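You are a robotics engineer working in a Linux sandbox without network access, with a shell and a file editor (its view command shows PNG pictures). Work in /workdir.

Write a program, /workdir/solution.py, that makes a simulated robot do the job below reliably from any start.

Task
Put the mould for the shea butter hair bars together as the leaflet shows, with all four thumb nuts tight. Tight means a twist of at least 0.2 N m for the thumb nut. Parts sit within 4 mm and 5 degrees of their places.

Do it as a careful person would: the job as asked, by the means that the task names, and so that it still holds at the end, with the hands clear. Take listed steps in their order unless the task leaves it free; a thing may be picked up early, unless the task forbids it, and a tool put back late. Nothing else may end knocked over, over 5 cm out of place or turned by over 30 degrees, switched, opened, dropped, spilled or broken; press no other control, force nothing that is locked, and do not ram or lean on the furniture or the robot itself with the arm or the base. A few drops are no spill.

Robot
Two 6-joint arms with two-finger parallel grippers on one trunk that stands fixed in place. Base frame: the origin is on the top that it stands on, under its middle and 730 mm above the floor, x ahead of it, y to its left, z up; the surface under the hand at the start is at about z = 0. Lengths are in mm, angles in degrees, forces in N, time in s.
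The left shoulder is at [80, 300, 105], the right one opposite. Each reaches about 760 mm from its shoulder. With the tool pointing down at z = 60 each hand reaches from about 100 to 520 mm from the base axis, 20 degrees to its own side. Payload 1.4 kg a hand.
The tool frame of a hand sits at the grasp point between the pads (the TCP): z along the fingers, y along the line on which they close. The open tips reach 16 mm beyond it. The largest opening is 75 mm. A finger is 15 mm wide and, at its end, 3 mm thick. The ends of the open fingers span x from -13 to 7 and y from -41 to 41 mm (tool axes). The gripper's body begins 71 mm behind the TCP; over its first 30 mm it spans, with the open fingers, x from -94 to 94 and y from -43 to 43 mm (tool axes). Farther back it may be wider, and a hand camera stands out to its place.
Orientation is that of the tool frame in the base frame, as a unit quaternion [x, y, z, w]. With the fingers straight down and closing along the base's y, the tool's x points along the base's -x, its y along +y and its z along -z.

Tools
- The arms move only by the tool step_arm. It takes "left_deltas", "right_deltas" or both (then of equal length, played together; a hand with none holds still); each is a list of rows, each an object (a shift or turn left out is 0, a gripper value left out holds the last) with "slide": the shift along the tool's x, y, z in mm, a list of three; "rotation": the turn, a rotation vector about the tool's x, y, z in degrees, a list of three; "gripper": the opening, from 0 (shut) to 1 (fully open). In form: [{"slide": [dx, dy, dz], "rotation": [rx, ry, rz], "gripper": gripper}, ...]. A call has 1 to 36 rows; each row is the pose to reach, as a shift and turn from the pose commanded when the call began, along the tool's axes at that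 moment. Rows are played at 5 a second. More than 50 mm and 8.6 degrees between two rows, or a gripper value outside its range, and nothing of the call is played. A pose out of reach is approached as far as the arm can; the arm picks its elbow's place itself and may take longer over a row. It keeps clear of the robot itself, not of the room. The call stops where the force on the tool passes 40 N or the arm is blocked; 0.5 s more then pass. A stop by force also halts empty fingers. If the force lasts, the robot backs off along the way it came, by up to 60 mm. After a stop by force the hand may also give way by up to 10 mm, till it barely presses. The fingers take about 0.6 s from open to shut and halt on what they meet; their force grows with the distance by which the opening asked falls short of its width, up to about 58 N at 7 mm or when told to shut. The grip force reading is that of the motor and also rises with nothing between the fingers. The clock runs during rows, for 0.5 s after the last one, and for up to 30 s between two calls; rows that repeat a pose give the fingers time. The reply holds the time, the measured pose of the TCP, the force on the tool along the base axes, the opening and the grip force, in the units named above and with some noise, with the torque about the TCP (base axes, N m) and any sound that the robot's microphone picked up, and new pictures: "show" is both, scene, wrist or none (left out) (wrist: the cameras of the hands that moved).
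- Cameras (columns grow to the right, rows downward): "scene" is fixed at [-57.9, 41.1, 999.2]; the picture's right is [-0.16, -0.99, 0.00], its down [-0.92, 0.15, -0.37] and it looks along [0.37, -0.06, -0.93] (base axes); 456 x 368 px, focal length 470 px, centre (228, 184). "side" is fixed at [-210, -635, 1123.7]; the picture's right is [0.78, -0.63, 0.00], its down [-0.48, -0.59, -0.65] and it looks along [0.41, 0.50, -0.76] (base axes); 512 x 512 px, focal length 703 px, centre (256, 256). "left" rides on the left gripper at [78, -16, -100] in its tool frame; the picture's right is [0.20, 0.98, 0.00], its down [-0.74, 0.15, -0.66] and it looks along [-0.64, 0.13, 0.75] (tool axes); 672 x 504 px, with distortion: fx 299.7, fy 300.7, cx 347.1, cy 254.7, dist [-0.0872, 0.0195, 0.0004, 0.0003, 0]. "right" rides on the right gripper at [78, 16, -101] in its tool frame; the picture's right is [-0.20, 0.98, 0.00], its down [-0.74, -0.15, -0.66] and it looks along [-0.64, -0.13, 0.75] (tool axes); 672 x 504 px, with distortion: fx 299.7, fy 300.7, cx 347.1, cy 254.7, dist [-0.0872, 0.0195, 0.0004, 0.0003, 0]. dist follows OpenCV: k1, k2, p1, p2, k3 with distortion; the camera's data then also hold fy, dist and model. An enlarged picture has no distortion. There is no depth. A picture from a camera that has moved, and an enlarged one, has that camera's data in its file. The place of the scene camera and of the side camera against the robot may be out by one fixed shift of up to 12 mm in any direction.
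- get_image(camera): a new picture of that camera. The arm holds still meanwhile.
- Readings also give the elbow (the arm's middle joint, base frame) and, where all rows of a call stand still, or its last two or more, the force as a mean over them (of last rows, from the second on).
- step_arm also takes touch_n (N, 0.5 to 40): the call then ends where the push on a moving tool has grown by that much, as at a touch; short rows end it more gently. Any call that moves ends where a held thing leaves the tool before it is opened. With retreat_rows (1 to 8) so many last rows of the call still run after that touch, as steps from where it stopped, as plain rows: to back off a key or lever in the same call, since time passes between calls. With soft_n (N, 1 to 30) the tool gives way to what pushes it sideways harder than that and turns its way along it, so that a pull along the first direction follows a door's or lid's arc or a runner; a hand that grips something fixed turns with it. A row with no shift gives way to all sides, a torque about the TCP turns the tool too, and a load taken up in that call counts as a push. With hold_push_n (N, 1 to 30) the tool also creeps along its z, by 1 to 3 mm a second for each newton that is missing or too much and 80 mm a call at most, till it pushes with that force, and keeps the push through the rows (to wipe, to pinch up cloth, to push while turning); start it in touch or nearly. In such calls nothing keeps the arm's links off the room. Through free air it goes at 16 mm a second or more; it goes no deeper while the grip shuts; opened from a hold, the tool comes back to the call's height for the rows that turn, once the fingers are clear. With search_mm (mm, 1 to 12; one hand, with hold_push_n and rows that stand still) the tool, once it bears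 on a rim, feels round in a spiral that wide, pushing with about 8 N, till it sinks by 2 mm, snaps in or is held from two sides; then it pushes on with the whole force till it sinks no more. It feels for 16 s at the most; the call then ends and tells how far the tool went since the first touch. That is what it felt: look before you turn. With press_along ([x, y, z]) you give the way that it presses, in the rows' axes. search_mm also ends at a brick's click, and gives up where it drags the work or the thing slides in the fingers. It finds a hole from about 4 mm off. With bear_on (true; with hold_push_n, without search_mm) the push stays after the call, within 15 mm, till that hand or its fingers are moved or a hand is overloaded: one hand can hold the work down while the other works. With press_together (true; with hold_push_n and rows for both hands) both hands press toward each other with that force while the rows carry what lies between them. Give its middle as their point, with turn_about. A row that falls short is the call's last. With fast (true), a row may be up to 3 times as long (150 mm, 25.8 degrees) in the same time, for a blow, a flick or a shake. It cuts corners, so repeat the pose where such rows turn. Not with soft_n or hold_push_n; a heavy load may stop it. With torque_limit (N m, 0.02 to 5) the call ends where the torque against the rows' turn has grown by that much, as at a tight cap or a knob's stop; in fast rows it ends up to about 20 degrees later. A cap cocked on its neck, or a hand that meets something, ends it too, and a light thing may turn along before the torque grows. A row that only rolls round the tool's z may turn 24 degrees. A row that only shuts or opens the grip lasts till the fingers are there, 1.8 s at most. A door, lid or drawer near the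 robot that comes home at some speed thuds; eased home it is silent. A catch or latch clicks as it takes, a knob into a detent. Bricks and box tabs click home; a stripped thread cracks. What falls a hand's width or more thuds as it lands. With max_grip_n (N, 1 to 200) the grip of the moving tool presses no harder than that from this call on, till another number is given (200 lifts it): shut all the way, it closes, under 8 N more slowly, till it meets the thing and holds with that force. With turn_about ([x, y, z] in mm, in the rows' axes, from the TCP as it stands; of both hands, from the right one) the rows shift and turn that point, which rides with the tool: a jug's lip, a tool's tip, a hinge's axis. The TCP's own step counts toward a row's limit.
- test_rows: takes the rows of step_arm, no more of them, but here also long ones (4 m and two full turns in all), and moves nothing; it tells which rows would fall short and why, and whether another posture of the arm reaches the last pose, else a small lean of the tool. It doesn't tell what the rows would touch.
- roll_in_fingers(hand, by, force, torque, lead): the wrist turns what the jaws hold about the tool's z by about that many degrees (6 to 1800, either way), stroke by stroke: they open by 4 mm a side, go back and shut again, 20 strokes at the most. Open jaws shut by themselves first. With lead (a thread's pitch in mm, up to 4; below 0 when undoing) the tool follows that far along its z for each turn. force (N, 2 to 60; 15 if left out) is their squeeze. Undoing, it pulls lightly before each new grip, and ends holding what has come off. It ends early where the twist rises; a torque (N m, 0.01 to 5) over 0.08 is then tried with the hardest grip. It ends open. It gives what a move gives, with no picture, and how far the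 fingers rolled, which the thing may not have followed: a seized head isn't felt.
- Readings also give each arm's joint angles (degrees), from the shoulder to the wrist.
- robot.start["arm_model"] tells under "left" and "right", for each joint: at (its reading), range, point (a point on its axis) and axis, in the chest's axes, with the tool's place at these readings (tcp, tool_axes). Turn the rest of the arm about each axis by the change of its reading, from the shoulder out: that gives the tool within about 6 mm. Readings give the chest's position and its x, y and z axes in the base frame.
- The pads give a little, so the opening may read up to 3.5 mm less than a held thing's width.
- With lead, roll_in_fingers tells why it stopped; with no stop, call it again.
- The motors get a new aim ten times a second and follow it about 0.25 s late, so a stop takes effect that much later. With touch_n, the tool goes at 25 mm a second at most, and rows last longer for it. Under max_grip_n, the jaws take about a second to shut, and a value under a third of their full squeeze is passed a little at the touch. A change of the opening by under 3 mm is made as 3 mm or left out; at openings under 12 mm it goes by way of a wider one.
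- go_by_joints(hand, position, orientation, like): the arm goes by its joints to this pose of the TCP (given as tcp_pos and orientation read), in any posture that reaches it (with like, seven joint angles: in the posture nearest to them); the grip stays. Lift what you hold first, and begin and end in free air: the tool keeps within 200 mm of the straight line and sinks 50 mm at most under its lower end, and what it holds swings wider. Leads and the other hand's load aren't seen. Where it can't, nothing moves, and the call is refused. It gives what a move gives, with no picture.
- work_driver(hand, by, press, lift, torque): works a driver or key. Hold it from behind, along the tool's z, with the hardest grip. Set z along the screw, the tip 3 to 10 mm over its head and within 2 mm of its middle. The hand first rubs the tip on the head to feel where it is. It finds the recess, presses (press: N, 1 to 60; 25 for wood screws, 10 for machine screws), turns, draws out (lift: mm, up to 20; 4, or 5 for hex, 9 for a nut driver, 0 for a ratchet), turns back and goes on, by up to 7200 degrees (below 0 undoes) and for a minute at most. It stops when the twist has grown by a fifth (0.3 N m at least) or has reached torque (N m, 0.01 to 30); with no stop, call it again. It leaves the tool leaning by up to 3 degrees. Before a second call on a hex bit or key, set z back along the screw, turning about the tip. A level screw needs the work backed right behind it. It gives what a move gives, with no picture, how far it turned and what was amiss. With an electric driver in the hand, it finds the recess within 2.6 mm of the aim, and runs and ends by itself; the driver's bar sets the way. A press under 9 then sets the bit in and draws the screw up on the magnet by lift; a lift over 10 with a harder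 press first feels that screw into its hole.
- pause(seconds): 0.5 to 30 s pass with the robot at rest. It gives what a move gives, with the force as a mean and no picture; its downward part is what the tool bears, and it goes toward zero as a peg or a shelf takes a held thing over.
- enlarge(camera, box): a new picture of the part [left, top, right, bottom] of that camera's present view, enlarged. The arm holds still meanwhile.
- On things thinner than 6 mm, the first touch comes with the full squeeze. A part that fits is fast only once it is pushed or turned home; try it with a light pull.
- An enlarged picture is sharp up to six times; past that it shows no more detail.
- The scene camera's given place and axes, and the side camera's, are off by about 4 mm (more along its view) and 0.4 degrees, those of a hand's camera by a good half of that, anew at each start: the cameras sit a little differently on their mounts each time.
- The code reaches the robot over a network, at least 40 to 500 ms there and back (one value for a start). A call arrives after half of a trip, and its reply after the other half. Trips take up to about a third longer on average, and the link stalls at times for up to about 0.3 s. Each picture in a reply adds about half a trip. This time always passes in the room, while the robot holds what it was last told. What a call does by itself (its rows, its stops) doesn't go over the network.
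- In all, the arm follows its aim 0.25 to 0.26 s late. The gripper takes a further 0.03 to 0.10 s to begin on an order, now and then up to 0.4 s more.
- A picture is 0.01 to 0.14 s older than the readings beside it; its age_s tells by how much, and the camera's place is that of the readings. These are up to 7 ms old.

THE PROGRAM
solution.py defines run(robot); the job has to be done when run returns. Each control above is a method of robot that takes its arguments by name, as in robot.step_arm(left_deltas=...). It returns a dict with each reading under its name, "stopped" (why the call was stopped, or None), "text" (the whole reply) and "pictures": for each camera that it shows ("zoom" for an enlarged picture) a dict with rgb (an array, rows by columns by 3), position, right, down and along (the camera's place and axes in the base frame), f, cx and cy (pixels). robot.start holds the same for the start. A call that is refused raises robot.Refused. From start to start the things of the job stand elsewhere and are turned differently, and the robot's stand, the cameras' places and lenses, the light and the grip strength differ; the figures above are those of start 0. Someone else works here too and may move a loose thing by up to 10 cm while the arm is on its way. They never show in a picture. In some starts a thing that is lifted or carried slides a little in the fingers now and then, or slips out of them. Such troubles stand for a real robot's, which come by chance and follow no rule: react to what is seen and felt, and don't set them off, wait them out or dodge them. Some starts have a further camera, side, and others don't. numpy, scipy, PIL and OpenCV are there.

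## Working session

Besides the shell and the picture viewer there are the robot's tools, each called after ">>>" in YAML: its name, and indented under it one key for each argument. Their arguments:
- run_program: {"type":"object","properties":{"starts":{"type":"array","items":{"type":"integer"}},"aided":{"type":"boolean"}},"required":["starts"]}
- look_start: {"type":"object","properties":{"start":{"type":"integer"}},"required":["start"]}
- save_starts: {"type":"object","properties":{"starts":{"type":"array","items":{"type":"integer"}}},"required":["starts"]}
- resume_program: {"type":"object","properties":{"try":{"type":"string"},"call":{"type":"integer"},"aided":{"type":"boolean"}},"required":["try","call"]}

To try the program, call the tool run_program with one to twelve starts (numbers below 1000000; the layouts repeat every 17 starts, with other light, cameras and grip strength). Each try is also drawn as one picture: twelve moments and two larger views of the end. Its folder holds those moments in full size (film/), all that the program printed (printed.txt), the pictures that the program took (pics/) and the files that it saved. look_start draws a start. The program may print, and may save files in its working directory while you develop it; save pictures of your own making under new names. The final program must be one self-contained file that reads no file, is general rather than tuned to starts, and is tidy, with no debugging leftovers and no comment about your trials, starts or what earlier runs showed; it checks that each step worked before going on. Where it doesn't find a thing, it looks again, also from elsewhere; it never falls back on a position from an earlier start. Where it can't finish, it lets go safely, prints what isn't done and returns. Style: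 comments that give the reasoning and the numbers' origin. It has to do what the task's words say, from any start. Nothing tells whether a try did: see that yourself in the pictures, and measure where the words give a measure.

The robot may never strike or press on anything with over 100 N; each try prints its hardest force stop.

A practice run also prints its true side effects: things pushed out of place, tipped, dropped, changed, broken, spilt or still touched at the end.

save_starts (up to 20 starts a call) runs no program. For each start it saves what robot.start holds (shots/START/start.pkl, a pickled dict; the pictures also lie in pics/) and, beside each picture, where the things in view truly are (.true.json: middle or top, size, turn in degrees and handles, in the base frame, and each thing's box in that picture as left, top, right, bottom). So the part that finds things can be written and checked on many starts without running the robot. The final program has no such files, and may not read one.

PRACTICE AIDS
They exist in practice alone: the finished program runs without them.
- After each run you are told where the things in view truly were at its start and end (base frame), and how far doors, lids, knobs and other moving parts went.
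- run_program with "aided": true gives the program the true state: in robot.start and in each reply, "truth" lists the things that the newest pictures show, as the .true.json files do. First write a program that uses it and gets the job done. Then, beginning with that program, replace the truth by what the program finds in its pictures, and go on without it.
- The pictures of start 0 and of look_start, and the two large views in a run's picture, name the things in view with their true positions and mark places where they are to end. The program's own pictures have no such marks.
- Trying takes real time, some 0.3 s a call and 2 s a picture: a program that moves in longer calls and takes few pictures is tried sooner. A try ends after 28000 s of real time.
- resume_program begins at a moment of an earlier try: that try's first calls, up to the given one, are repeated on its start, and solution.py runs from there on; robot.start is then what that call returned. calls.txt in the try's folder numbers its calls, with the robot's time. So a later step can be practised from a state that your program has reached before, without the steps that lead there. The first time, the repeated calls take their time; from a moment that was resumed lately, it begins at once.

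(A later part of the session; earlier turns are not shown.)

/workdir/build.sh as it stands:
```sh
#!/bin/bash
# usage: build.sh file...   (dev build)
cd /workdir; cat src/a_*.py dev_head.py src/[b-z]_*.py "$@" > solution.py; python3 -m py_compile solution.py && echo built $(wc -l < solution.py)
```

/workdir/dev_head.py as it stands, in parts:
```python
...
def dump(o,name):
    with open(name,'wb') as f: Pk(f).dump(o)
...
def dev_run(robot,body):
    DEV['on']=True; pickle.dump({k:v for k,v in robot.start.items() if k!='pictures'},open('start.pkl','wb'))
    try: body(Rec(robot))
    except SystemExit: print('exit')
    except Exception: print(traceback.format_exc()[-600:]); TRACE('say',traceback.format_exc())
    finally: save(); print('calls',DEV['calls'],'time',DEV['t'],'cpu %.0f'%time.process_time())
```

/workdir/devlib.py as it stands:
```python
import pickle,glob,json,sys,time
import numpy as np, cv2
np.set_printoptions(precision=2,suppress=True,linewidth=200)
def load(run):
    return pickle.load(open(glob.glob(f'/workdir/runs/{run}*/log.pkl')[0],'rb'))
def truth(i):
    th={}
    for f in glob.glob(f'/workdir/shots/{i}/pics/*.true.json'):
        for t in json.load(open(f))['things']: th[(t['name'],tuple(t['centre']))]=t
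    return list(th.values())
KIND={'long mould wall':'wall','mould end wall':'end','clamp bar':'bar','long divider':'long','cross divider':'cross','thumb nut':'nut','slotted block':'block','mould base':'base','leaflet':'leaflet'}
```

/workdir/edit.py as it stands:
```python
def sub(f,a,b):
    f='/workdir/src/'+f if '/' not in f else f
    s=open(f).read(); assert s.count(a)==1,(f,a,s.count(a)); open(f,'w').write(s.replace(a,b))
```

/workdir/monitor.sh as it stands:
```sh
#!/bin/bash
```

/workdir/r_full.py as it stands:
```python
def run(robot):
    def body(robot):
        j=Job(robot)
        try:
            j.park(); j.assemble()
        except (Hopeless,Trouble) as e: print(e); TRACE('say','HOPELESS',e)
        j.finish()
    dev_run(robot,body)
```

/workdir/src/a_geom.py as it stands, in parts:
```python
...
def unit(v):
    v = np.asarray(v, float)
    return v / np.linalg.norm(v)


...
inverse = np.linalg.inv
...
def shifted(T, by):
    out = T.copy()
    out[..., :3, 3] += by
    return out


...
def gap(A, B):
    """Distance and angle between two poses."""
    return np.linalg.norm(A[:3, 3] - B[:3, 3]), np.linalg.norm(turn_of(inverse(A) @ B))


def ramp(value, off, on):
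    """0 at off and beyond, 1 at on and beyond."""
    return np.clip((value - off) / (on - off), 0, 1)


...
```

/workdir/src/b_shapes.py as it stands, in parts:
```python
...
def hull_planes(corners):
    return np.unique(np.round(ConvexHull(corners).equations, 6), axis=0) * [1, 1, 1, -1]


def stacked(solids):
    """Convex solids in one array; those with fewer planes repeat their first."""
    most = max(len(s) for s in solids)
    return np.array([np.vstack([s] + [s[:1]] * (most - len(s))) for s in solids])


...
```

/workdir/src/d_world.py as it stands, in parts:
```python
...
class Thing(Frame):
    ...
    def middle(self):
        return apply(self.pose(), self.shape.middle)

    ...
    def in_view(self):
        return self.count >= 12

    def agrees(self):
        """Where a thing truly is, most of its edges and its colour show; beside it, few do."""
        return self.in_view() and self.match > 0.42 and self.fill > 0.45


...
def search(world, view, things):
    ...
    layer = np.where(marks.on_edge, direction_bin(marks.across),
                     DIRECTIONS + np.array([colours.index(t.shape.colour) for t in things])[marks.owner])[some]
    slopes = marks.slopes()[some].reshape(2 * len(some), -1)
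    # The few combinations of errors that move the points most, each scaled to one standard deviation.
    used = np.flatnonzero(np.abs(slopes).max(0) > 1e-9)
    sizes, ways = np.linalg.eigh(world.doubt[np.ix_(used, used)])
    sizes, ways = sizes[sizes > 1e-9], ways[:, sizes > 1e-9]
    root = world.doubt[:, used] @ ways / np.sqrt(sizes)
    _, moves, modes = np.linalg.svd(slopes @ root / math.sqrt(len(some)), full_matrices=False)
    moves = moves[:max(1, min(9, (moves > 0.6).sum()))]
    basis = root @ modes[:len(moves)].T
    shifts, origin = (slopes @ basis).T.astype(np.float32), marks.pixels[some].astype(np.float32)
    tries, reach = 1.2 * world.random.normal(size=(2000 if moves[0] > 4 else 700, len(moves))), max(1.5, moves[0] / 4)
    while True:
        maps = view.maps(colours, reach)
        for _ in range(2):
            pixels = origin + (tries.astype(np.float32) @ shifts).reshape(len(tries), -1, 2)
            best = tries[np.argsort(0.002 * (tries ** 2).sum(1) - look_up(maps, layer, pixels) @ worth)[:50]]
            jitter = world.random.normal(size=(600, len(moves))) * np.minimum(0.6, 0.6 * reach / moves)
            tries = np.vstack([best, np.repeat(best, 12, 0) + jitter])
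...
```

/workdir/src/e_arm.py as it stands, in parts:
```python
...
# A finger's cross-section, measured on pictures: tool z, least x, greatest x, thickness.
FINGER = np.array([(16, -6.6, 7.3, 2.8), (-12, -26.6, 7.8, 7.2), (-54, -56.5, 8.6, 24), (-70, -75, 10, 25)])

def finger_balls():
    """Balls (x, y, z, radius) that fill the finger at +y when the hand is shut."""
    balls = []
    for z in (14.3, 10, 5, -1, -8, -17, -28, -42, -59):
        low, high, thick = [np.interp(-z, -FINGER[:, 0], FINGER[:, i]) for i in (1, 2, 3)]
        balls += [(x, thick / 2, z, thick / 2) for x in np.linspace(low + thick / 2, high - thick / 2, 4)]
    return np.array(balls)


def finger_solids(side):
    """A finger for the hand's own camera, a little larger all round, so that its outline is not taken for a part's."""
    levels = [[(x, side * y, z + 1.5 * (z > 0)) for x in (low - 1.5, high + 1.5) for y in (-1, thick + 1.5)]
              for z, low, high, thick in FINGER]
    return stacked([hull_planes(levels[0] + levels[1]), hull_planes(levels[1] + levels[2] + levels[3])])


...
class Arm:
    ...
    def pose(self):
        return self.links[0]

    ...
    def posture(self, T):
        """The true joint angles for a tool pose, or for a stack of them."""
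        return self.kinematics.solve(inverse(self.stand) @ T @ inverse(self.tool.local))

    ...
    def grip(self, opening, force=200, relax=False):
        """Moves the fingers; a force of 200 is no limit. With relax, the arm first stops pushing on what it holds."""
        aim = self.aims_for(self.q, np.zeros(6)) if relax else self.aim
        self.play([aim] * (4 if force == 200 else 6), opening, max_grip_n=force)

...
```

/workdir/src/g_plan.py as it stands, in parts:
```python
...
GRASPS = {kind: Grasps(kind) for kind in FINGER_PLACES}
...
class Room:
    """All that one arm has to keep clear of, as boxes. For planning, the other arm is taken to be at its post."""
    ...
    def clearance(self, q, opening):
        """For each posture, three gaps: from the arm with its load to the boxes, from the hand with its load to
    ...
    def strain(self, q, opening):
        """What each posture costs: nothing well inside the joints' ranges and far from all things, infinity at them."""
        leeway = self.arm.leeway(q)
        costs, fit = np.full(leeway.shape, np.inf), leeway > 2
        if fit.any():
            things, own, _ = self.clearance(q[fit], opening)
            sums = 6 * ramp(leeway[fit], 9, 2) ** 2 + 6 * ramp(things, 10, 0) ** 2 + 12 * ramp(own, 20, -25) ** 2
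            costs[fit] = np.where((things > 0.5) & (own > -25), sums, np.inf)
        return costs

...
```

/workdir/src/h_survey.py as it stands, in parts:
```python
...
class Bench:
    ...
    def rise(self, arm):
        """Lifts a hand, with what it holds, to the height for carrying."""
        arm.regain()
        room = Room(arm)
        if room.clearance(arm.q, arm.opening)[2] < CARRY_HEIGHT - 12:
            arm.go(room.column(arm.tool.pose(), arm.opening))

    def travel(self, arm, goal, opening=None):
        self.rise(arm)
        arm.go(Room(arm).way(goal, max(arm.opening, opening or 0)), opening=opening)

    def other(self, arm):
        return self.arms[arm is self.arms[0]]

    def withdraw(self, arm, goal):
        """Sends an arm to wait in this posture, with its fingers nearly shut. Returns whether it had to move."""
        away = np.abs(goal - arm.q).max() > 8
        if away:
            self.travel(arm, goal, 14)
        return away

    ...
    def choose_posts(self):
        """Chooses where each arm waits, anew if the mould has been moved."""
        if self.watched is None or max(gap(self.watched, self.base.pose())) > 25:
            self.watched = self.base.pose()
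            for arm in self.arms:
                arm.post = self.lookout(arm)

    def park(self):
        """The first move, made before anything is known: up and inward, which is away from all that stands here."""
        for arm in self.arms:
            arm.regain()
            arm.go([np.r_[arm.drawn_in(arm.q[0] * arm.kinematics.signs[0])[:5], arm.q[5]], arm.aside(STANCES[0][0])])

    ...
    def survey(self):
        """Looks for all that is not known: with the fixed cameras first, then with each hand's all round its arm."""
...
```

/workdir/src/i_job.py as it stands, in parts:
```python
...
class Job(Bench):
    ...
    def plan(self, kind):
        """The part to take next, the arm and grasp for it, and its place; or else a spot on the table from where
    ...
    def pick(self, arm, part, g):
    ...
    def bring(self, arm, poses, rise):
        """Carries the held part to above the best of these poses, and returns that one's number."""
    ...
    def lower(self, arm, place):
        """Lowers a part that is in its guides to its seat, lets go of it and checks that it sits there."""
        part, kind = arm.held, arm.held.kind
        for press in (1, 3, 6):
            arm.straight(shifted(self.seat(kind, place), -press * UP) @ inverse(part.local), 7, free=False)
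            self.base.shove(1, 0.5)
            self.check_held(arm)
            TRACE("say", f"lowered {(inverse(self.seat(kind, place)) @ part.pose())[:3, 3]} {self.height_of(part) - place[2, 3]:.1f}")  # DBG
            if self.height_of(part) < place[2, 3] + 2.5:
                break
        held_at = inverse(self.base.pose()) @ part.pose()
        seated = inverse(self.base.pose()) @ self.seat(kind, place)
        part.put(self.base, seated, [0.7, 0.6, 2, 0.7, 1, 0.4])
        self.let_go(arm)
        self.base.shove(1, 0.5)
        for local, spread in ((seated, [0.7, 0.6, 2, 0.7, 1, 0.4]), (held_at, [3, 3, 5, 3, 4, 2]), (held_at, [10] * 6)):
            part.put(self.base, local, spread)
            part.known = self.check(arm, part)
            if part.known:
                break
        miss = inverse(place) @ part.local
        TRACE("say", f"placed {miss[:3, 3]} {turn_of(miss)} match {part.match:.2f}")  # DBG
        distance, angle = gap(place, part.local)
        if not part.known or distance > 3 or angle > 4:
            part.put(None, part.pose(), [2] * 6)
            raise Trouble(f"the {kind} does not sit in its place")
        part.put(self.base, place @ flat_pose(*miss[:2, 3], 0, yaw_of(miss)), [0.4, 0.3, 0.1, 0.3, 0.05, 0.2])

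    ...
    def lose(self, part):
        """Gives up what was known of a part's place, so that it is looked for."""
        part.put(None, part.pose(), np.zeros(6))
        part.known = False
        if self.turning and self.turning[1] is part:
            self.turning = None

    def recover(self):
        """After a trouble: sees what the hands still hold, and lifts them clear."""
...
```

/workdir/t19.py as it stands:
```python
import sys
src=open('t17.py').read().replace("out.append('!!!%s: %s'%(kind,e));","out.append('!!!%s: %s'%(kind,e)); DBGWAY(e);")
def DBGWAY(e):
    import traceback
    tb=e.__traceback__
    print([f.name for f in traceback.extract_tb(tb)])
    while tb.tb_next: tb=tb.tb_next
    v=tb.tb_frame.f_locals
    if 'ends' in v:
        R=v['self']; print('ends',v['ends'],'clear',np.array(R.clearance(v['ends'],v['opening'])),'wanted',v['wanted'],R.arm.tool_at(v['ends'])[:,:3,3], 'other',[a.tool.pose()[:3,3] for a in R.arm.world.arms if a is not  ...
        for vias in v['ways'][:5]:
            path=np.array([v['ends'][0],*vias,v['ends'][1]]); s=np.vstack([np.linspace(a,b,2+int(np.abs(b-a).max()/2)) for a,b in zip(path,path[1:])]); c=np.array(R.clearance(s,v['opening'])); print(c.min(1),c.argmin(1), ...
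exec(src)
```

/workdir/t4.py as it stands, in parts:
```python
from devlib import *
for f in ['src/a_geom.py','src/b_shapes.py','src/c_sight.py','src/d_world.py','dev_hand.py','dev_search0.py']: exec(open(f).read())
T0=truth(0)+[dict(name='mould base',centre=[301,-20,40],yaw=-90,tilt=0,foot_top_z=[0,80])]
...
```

```bash
cd /workdir; python3 - <<'E'
from edit import sub
# heel
sub('e_arm.py','''FINGER = np.array([(16, -6.6, 7.3, 2.8), (-12, -26.6, 7.8, 7.2), (-54, -56.5, 8.6, 24), (-70, -75, 10, 25)])''',
'''FINGER = np.array([(16, -6.6, 7.3, 2.8), (-12, -28, 7.8, 7.2), (-26, -45, 8, 13), (-41, -66, 8.4, 19),
                   (-48, -96, 8.5, 22), (-70, -96, 10, 25)])''')
sub('e_arm.py','''    """Balls (x, y, z, radius) that fill the finger at +y when the hand is shut."""
    balls = []
    for z in (14.3, 10, 5, -1, -8, -17, -28, -42, -59):
        low, high, thick = [np.interp(-z, -FINGER[:, 0], FINGER[:, i]) for i in (1, 2, 3)]
        balls += [(x, thick / 2, z, thick / 2) for x in np.linspace(low + thick / 2, high - thick / 2, 4)]
''','''    """Balls (x, y, z, radius) that fill the finger at +y when the hand is shut, the corners of its heel first."""
    balls = [(-90, y, -54, 9) for y in (6, 19)]
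    for z in (14.3, 10, 5, -1, -8, -17, -28, -42, -57):
        low, high, thick = [np.interp(-z, -FINGER[:, 0], FINGER[:, i]) for i in (1, 2, 3)]
        balls += [(x, thick / 2, z, thick / 2) for x in np.linspace(low + thick / 2, high - thick / 2, 4 + (z < -50))]
''')
sub('e_arm.py','''    return stacked([hull_planes(levels[0] + levels[1]), hull_planes(levels[1] + levels[2] + levels[3])])''',
'''    return stacked([hull_planes(sum(levels[first:last], [])) for first, last in ((0, 2), (1, 4), (4, 6))])''')
sub('g_plan.py','''            things, own, _ = self.clearance(q[fit], opening)''','''            things, own, height = self.clearance(q[fit], opening)''')
sub('g_plan.py','''np.where((things > 0.5) & (own > -25), sums, np.inf)''','''np.where((things > 0.5) & (own > -25) & (height > 0.5), sums, np.inf)''')
# agrees
sub('d_world.py','''        """Where a thing truly is, most of its edges and its colour show; beside it, few do."""
        return self.in_view() and self.match > 0.42 and self.fill > 0.45''','''        """Where a thing truly is, most of its edges and its colour show; beside it, few do. Bright metal may
        mirror another colour, so nearly all of many edges will do too."""
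        return self.in_view() and (self.match > 0.42 and self.fill > 0.45 or self.match > 0.8 and self.count > 30)''')
# svd
sub('d_world.py','''    _, moves, modes = np.linalg.svd(slopes @ root / math.sqrt(len(some)), full_matrices=False)
    moves = moves[:max(1, min(9, (moves > 0.6).sum()))]
    basis = root @ modes[:len(moves)].T
''','''    effects = slopes @ root
    squares, modes = np.linalg.eigh(effects.T @ effects / len(some))
    moves = np.sqrt(squares[::-1][:np.clip((squares > 0.6 ** 2).sum(), 1, 9)])
    basis = root @ modes[:, ::-1][:, :len(moves)]
''')
sub('i_job.py','''        distance, angle = gap(place, part.local)
''','''        distance, angle = gap(seated, part.local)
''')
E
cat > r_drop.py <<'E'
def vantage(j,point,used,arms):
    tools=shifted(GRASPS["nut"].poses,(*point[:2],0))@pose((50,0,-150)); best=None
    for arm in arms:
        q=arm.posture(tools); eyes=(tools@arm.camera.local)[:,:3,3]; rays=eyes-point; rays/=np.linalg.norm(rays,axis=1)[:,None]
        room=Room(arm,planning=True); costs=room.strain(q,75)+6*ramp(rays[:,2],0.95,0.6)
        for u in used: costs=costs+8*ramp(rays@u,0.8,1)
        ok=np.isfinite(costs); costs[ok]+=np.where(room.clearance(q[ok],75)[2]>96,0,np.inf)
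        i=np.argmin(costs)
        if best is None or costs[i]<best[0]: best=costs[i],arm,q[i],rays[i]
    return best
def snap(j,arm,part,point,tag):
    r=j.robot.get_image(camera=arm.name); ov=j.overview; j.overview=None
    for a in j.arms: a.first_view.smooth=None; a.first_view.rgb=None; a.first_view.kept={}; a.first_view.marks=None
    dump((j,arm,part,point,r['pictures'][arm.name],r.get('truth')),'snap%s.pkl'%tag); j.overview=ov
    cv2.imwrite('snap%s.jpg'%tag,r['pictures'][arm.name]['rgb'][...,::-1])
def run(robot):
    def body(robot):
        j=Job(robot); j.park(); j.survey()
        k=int(abs(robot.start['left_tcp_pos'][0]*10+robot.start['right_tcp_pos'][1]*10))%6
        rack=['end','end','long','cross','cross','cross']
        seq=[('nut',0),('wall',0),('bar',0),('nut',0)]+[(x,1) for x in rack[:k]]+[(rack[k],0),('wall',0)]
        print('k',k); gone=[]
        for n,(kind,away) in enumerate(seq):
          try:
            j.choose_posts(); parts=j.parts; j.parts=[p for p in parts if p not in gone]
            try: part,arm,g,place,spot=j.plan(kind)
            finally: j.parts=parts
            j.withdraw(j.other(arm),j.other(arm).post); j.pick(arm,part,g); j.rise(arm)
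            if away:
                spots,onward=j.spots(part,np.zeros((2,len(GRASPS[kind].poses))))
                costs=onward.clip(0,99)+Room(arm,loaded=False).costs(kind,spots@inverse(part.local),20)
                j.bring(arm,[spots[np.argmin(costs)]],20)
            point=part.middle()*(1,1,0); arm.held=None; j.lose(part); gone.append(part); arm.grip(75)
            snap(j,arm,part,point,'%d%s_0'%(n,kind)); used=[unit(arm.camera.pose()[:3,3]-point)]
            if not away or n==4:
              for v in (1,2)[:1+(kind in rack and not away)]:
                c,_,q,ray=vantage(j,point,used,[arm])
                if np.isfinite(c): j.travel(arm,q); used.append(ray); snap(j,arm,part,point,'%d%s_%d'%(n,kind,v))
          except Trouble as e: print(kind,e); j.recover()
    dev_run(robot,body)
E
./build.sh r_full.py && python3 t19.py 0 0 1 2 3 4 5 6 7 8 9 10 11 12 13 14 15 16 2>&1 | cut -c1-400
```

```text
built 2228
0 5s 188MB wL:1.3/10 wL:3.1/20 eR:0.9 eR:3.1/10 lR:2.0 cR:2.7/10 cR:2.8/10 cR:3.2/10 bR:3.3 bL:3.3/10 nL:2.8(244) nR:3.8(240) nL:4.1(240) nL>:8.7 nR:3.0(244)
1 3s 225MB wL:1.2 wL:3.8/20 eR:3.4/20 eL:3.8/20 lR:6.6/30 cL:3.0/10 cL:3.2/10 cL:3.7/20 bL:2.8 bL:3.2/10 nL:2.8(244) nL:3.6(242) nL:4.3(240) nL:5.0(252)
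2 4s 252MB wL:0.7 wL:7.7/30 eL:0.7 eL>:14.6 eL:0.7 lL:1.2 cL:2.2/10 cL:2.3/10 cL:2.3/10 bL:2.9 bL:4.9 nL:4.1(244) nL:5.4(252) nL:5.9(246) nL>:15.3/30 nL:3.3(242)
Traceback (most recent call last):
  File "/workdir/t19.py", line 13, in <module>
    exec(src)
    ~~~~^^^^^
  File "<string>", line 41, in <module>
  File "<string>", line 1555, in travel
  File "<string>", line 11, in go
AssertionError: ('leeway', np.float64(-5.37727188586247))
```

```bash
cd /workdir; cat t17.py; sed -n 1550,1556p solution.py; for l in 3 4 5 6 7 8 9 10 11 12 13 14 15 16; do python3 t19.py 0 $l 2>&1 | tail -4| cut -c1-400; done
```

```text
# offline planning check: moves are teleports. usage: t17.py seed layouts...
from devlib import *
import resource
exec(open('solution.py').read())
L=pickle.load(open('layouts.pkl','rb'))
class Fake:
    class Refused(Exception): pass
    def __init__(s,i): s.start=pickle.load(open(f'shots/{i}/start.pkl','rb'))
def tele(arm,q): arm.q=np.array(q); arm.links=arm.chain(arm.q)
def go(self,postures,step=0,opening=None,free=True):
    for q in postures: assert self.leeway(q)>-1,('leeway',self.leeway(q))
    tele(self,postures[-1]); self.opening=self.opening if opening is None else opening
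Arm.go=go; Arm.allowed=lambda *a:True; Arm.regain=lambda s:None
seed=int(sys.argv[1]); rng=np.random.default_rng(seed)
def build(i):
    j=Job(Fake(i)); lay=L[i]
    for a in j.arms: tele(a,a.aside(140,400)); a.opening=14
    for l,T in zip(j.leaflets,[T for T in lay['leaflets'] if T[0,3]>300]): l.lie(T,1,1)
    j.base.lie(lay['base'],1,1); j.block.lie(lay['block'],1,1)
    for p in j.riders(j.block): p.known=True
    for k,T in lay['parts']: [p for p in j.parts if p.kind==k and not p.known][0].lie(T,1,1)
    if seed:
        for t in [j.block]+[p for p in j.parts if p.parent is None]:
            old=t.local
            for _ in range(30):
                t.local=shifted(old,np.r_[rng.uniform(-70,70,2),0])@flat_pose(0,0,0,rng.normal()*20)
                m=t.middle()[:2]; r=min(np.linalg.norm(m-a.kinematics.base) for a in j.arms)
                if (t is j.block or 100<r<560) and Room(j.arms[0],t.family()).distances(apply(t.local,hull_points(t.shape))).min()>20: break
            else: t.local=old
    st=j.robot.start; v=View(st['pictures']['scene'],j.cameras['scene']); v.rgb[:]=100; v.smooth[:]=100; j.overview=v
    return j
for i in map(int,sys.argv[2:]):
    j=build(i); t0=time.time(); out=[]; j.choose_posts()
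    for kind in STEPS:
        n=0
        while j.free_places(kind) and n<12:
            n+=1; LOG.clear()
            try:
                part,arm,g,place,spot=j.plan(kind); G=GRASPS[kind].poses[g]; cost=[x for x in LOG if x[0]=='say'][-1][1].split()[4]
                j.withdraw(j.other(arm),j.other(arm).post); T=part.pose()@G; op=Room(arm,[part]).opening_for(kind,T)
                j.travel(arm,Room(arm).column(shifted(T,GRASPS[kind].rises[g]*UP),op)[-1],op); tele(arm,arm.posture(shifted(T,16*UP))); arm.opening=part.shape.size[1]
                part.put(arm.tool,inverse(G),np.ones(6)); arm.held=part
                lean=-round(math.degrees(math.asin(G[2,0]))); arc=''
                if spot is None:
                    opts=turned(kind,place)
                    if kind=='nut':
                        opts=j.arc(arm,part,shifted(place,(STUD_TOP-place[2,3])*UP),inverse(part.local))[0][:1]; opts[:,2,3]=place[2,3]
                    P=opts[j.bring(arm,j.base.pose()@opts,ENTRY[kind]-place[2,3]+HOVER)]
                    part.put(j.base,P,np.ones(6)); arm.held=None
                    if kind=='nut': arc='(%d)'%(2*len(j.arc(arm,part,part.local,NUT_GRASP)[0]))
                    tele(arm,arm.posture(part.pose()@G)); arm.opening=Room(arm,[part]).opening_for(kind,arm.tool.pose())
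                else: j.bring(arm,[spot],20); part.lie(spot,1,1)
                arm.held=None
                out.append('%s%s%s:%s%s%s'%(kind[0],arm.name[0].upper(),'>' if spot is not None else '',cost,'/%d'%lean if lean else '',arc))
            except Trouble as e:
                out.append('!!!%s: %s'%(kind,e)); 
                for a in j.arms: a.held=None
                for p,P in zip([p for p in j.parts if p.kind==kind and p.parent is not j.base],j.free_places(kind)): p.put(j.base,P,np.ones(6))
    print(i,'%.0fs %dMB'%(time.time()-t0,resource.getrusage(0).ru_maxrss/1024),' '.join(out),flush=True)
        if room.clearance(arm.q, arm.opening)[2] < CARRY_HEIGHT - 12:
            arm.go(room.column(arm.tool.pose(), arm.opening))

    def travel(self, arm, goal, opening=None):
        self.rise(arm)
        arm.go(Room(arm).way(goal, max(arm.opening, opening or 0)), opening=opening)

  File "<string>", line 41, in <module>
  File "<string>", line 1555, in travel
  File "<string>", line 11, in go
AssertionError: ('leeway', np.float64(-5.37727188586247))
4 4s 188MB wL:0.7/-10 wL:1.4 eR:3.4/20 eL:4.1/20 lL:5.2/30 cL:3.9/10 cL:4.0/10 cL:4.4/20 bL:3.0 bL:10.2/10 nL:2.9(242) nL:3.1(240) nL:3.7(252) nL:5.3(244)
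5 4s 188MB wL:1.6/10 wL:2.0/10 eR:0.7 eR:2.5/10 lR:1.6 cR:2.6/10 cR:3.0/10 cR:3.3/10 bL:3.2/-10 bR:6.6/20 nL:3.1(240) nL:3.4(244) nL>:10.3/-20 nR:6.9(246) nL>:11.2/10 nR:3.2(240)
6 4s 188MB wL:2.4/10 wR:6.5/10 eR:0.7 eR:2.8/20 lR:1.6 cR:2.8/10 cR:4.8/10 cR:6.9/-30 bL:3.5 bL:6.0/-20 nL:2.7(242) nL:3.3(240) nR:7.2(244) nL>:9.5/-20 nR:4.3(240)
7 4s 188MB wL:2.3/10 wL:3.8/20 eR:0.7 eR:1.6/10 lR:1.8 cR:2.5/10 cR:2.5/10 cR:2.8/10 bL:4.8/10 bL:7.6/-30 nR:2.6(246) nL:4.3(240) nR:4.5(242) nL:15.3(88)
8 4s 188MB wL:3.7/20 wL:6.1/30 eR:0.7 eR:1.3 lR:1.6 cR:2.4/10 cR:2.4/10 cR:2.6/10 bR:4.0 bL:4.3/10 nR:3.3(242) nL:3.5(240) nL>:10.4 nR:2.7(248) nR:12.0(102)
9 4s 188MB wL:0.1 wL:2.5/-10 eL:1.8/10 eL>:15.5 eL:0.5 lL:2.7/10 cL:2.8/10 cL:2.9/10 cL:3.1/10 bL:3.6 bL:4.4 nL:2.6(248) nL:3.1(242) nL:3.5(242) nL:3.8(248)
10 6s 188MB wL:1.4/10 wL:2.7/20 eR:0.7 eR:2.2/10 lR:1.6 cR:2.8/10 cR:3.0/10 cR:7.7/-30 bL:4.4 bL:5.8/-30 nL:3.2(244) nL:3.2(240) nR:3.9(244) nL>:9.0 nR:3.4(240)
11 6s 188MB wL:1.6 wL:1.6/10 eR:1.0 eR>:14.7 eL:1.2 lR:2.3/10 cR:2.9/10 cR:3.2/10 cR:4.1/20 bL:3.0 bL:4.2/10 nL:2.8(246) nL:3.0(242) nL:3.6(238) nL>:10.5/-20 nR:4.7(240)
12 4s 188MB wL:0.6 wL:1.1 eL:1.7/10 eR:3.5/20 lR:6.5/30 cL:3.0/10 cL:3.2/10 cL:3.9/10 bL:3.3 bL:4.9/-10 nL:2.8(244) nL:3.2(240) nL:5.8(252) nL>:12.6/-30 nL:2.8(244)
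13 5s 188MB wL:0.9 wL:1.3 eL:0.8 eL>:14.8 eL:0.9 lL:1.3 cL:2.4/10 cL:2.4/10 cL:2.5/10 bL:3.0/-10 bL:3.0 nL:3.1(242) nL:3.4(242) nL:4.1(248) nL:4.6(250)
14 5s 188MB wL:0.5 wL:1.4/10 eR:1.5/10 eR>:14.7 eL:0.8 lR:2.8/10 cR:3.3/10 cR:4.1/20 cR:5.4/-30 bL:3.0/-10 bL:4.0 nL:2.6(248) nL:3.9(242) nL:4.2(240) nR:11.9(106)
15 10s 188MB wL:1.8/10 wL:2.5/10 eR:1.0 eR:4.3/20 lR:2.3/10 cR:2.8/10 cR:3.1/10 cR:3.9/20 bL:3.1 bL:4.3/10 nL:3.0(240) nR:3.8(238) nL:4.3(246) nL>:9.7/-30 nL>:8.7 nL>:8.7 nL>:8.7 nL>:8.7 nL>:8.7 nL>:8.7 nL>:8.7 nL>:8.7
16 4s 188MB wL:1.0 wL:1.6 eL:1.0 eL>:15.1 eL:0.5 lL:1.4 cL:2.8/10 cL:2.9/10 cL:2.9/10 bL:3.1 bL:10.1/-10 nL:3.0(248) nL:3.1(242) nL:4.2(248) nL:4.8(242)
```

```bash
cd /workdir; ./build.sh r_drop.py; pgrep -f monitor.sh || (nohup ./monitor.sh >/dev/null 2>&1 &); awk '{print $3}' mem.txt | sort -n | head -3
```

```text
built 2260
22583
1647
1663
1783
```

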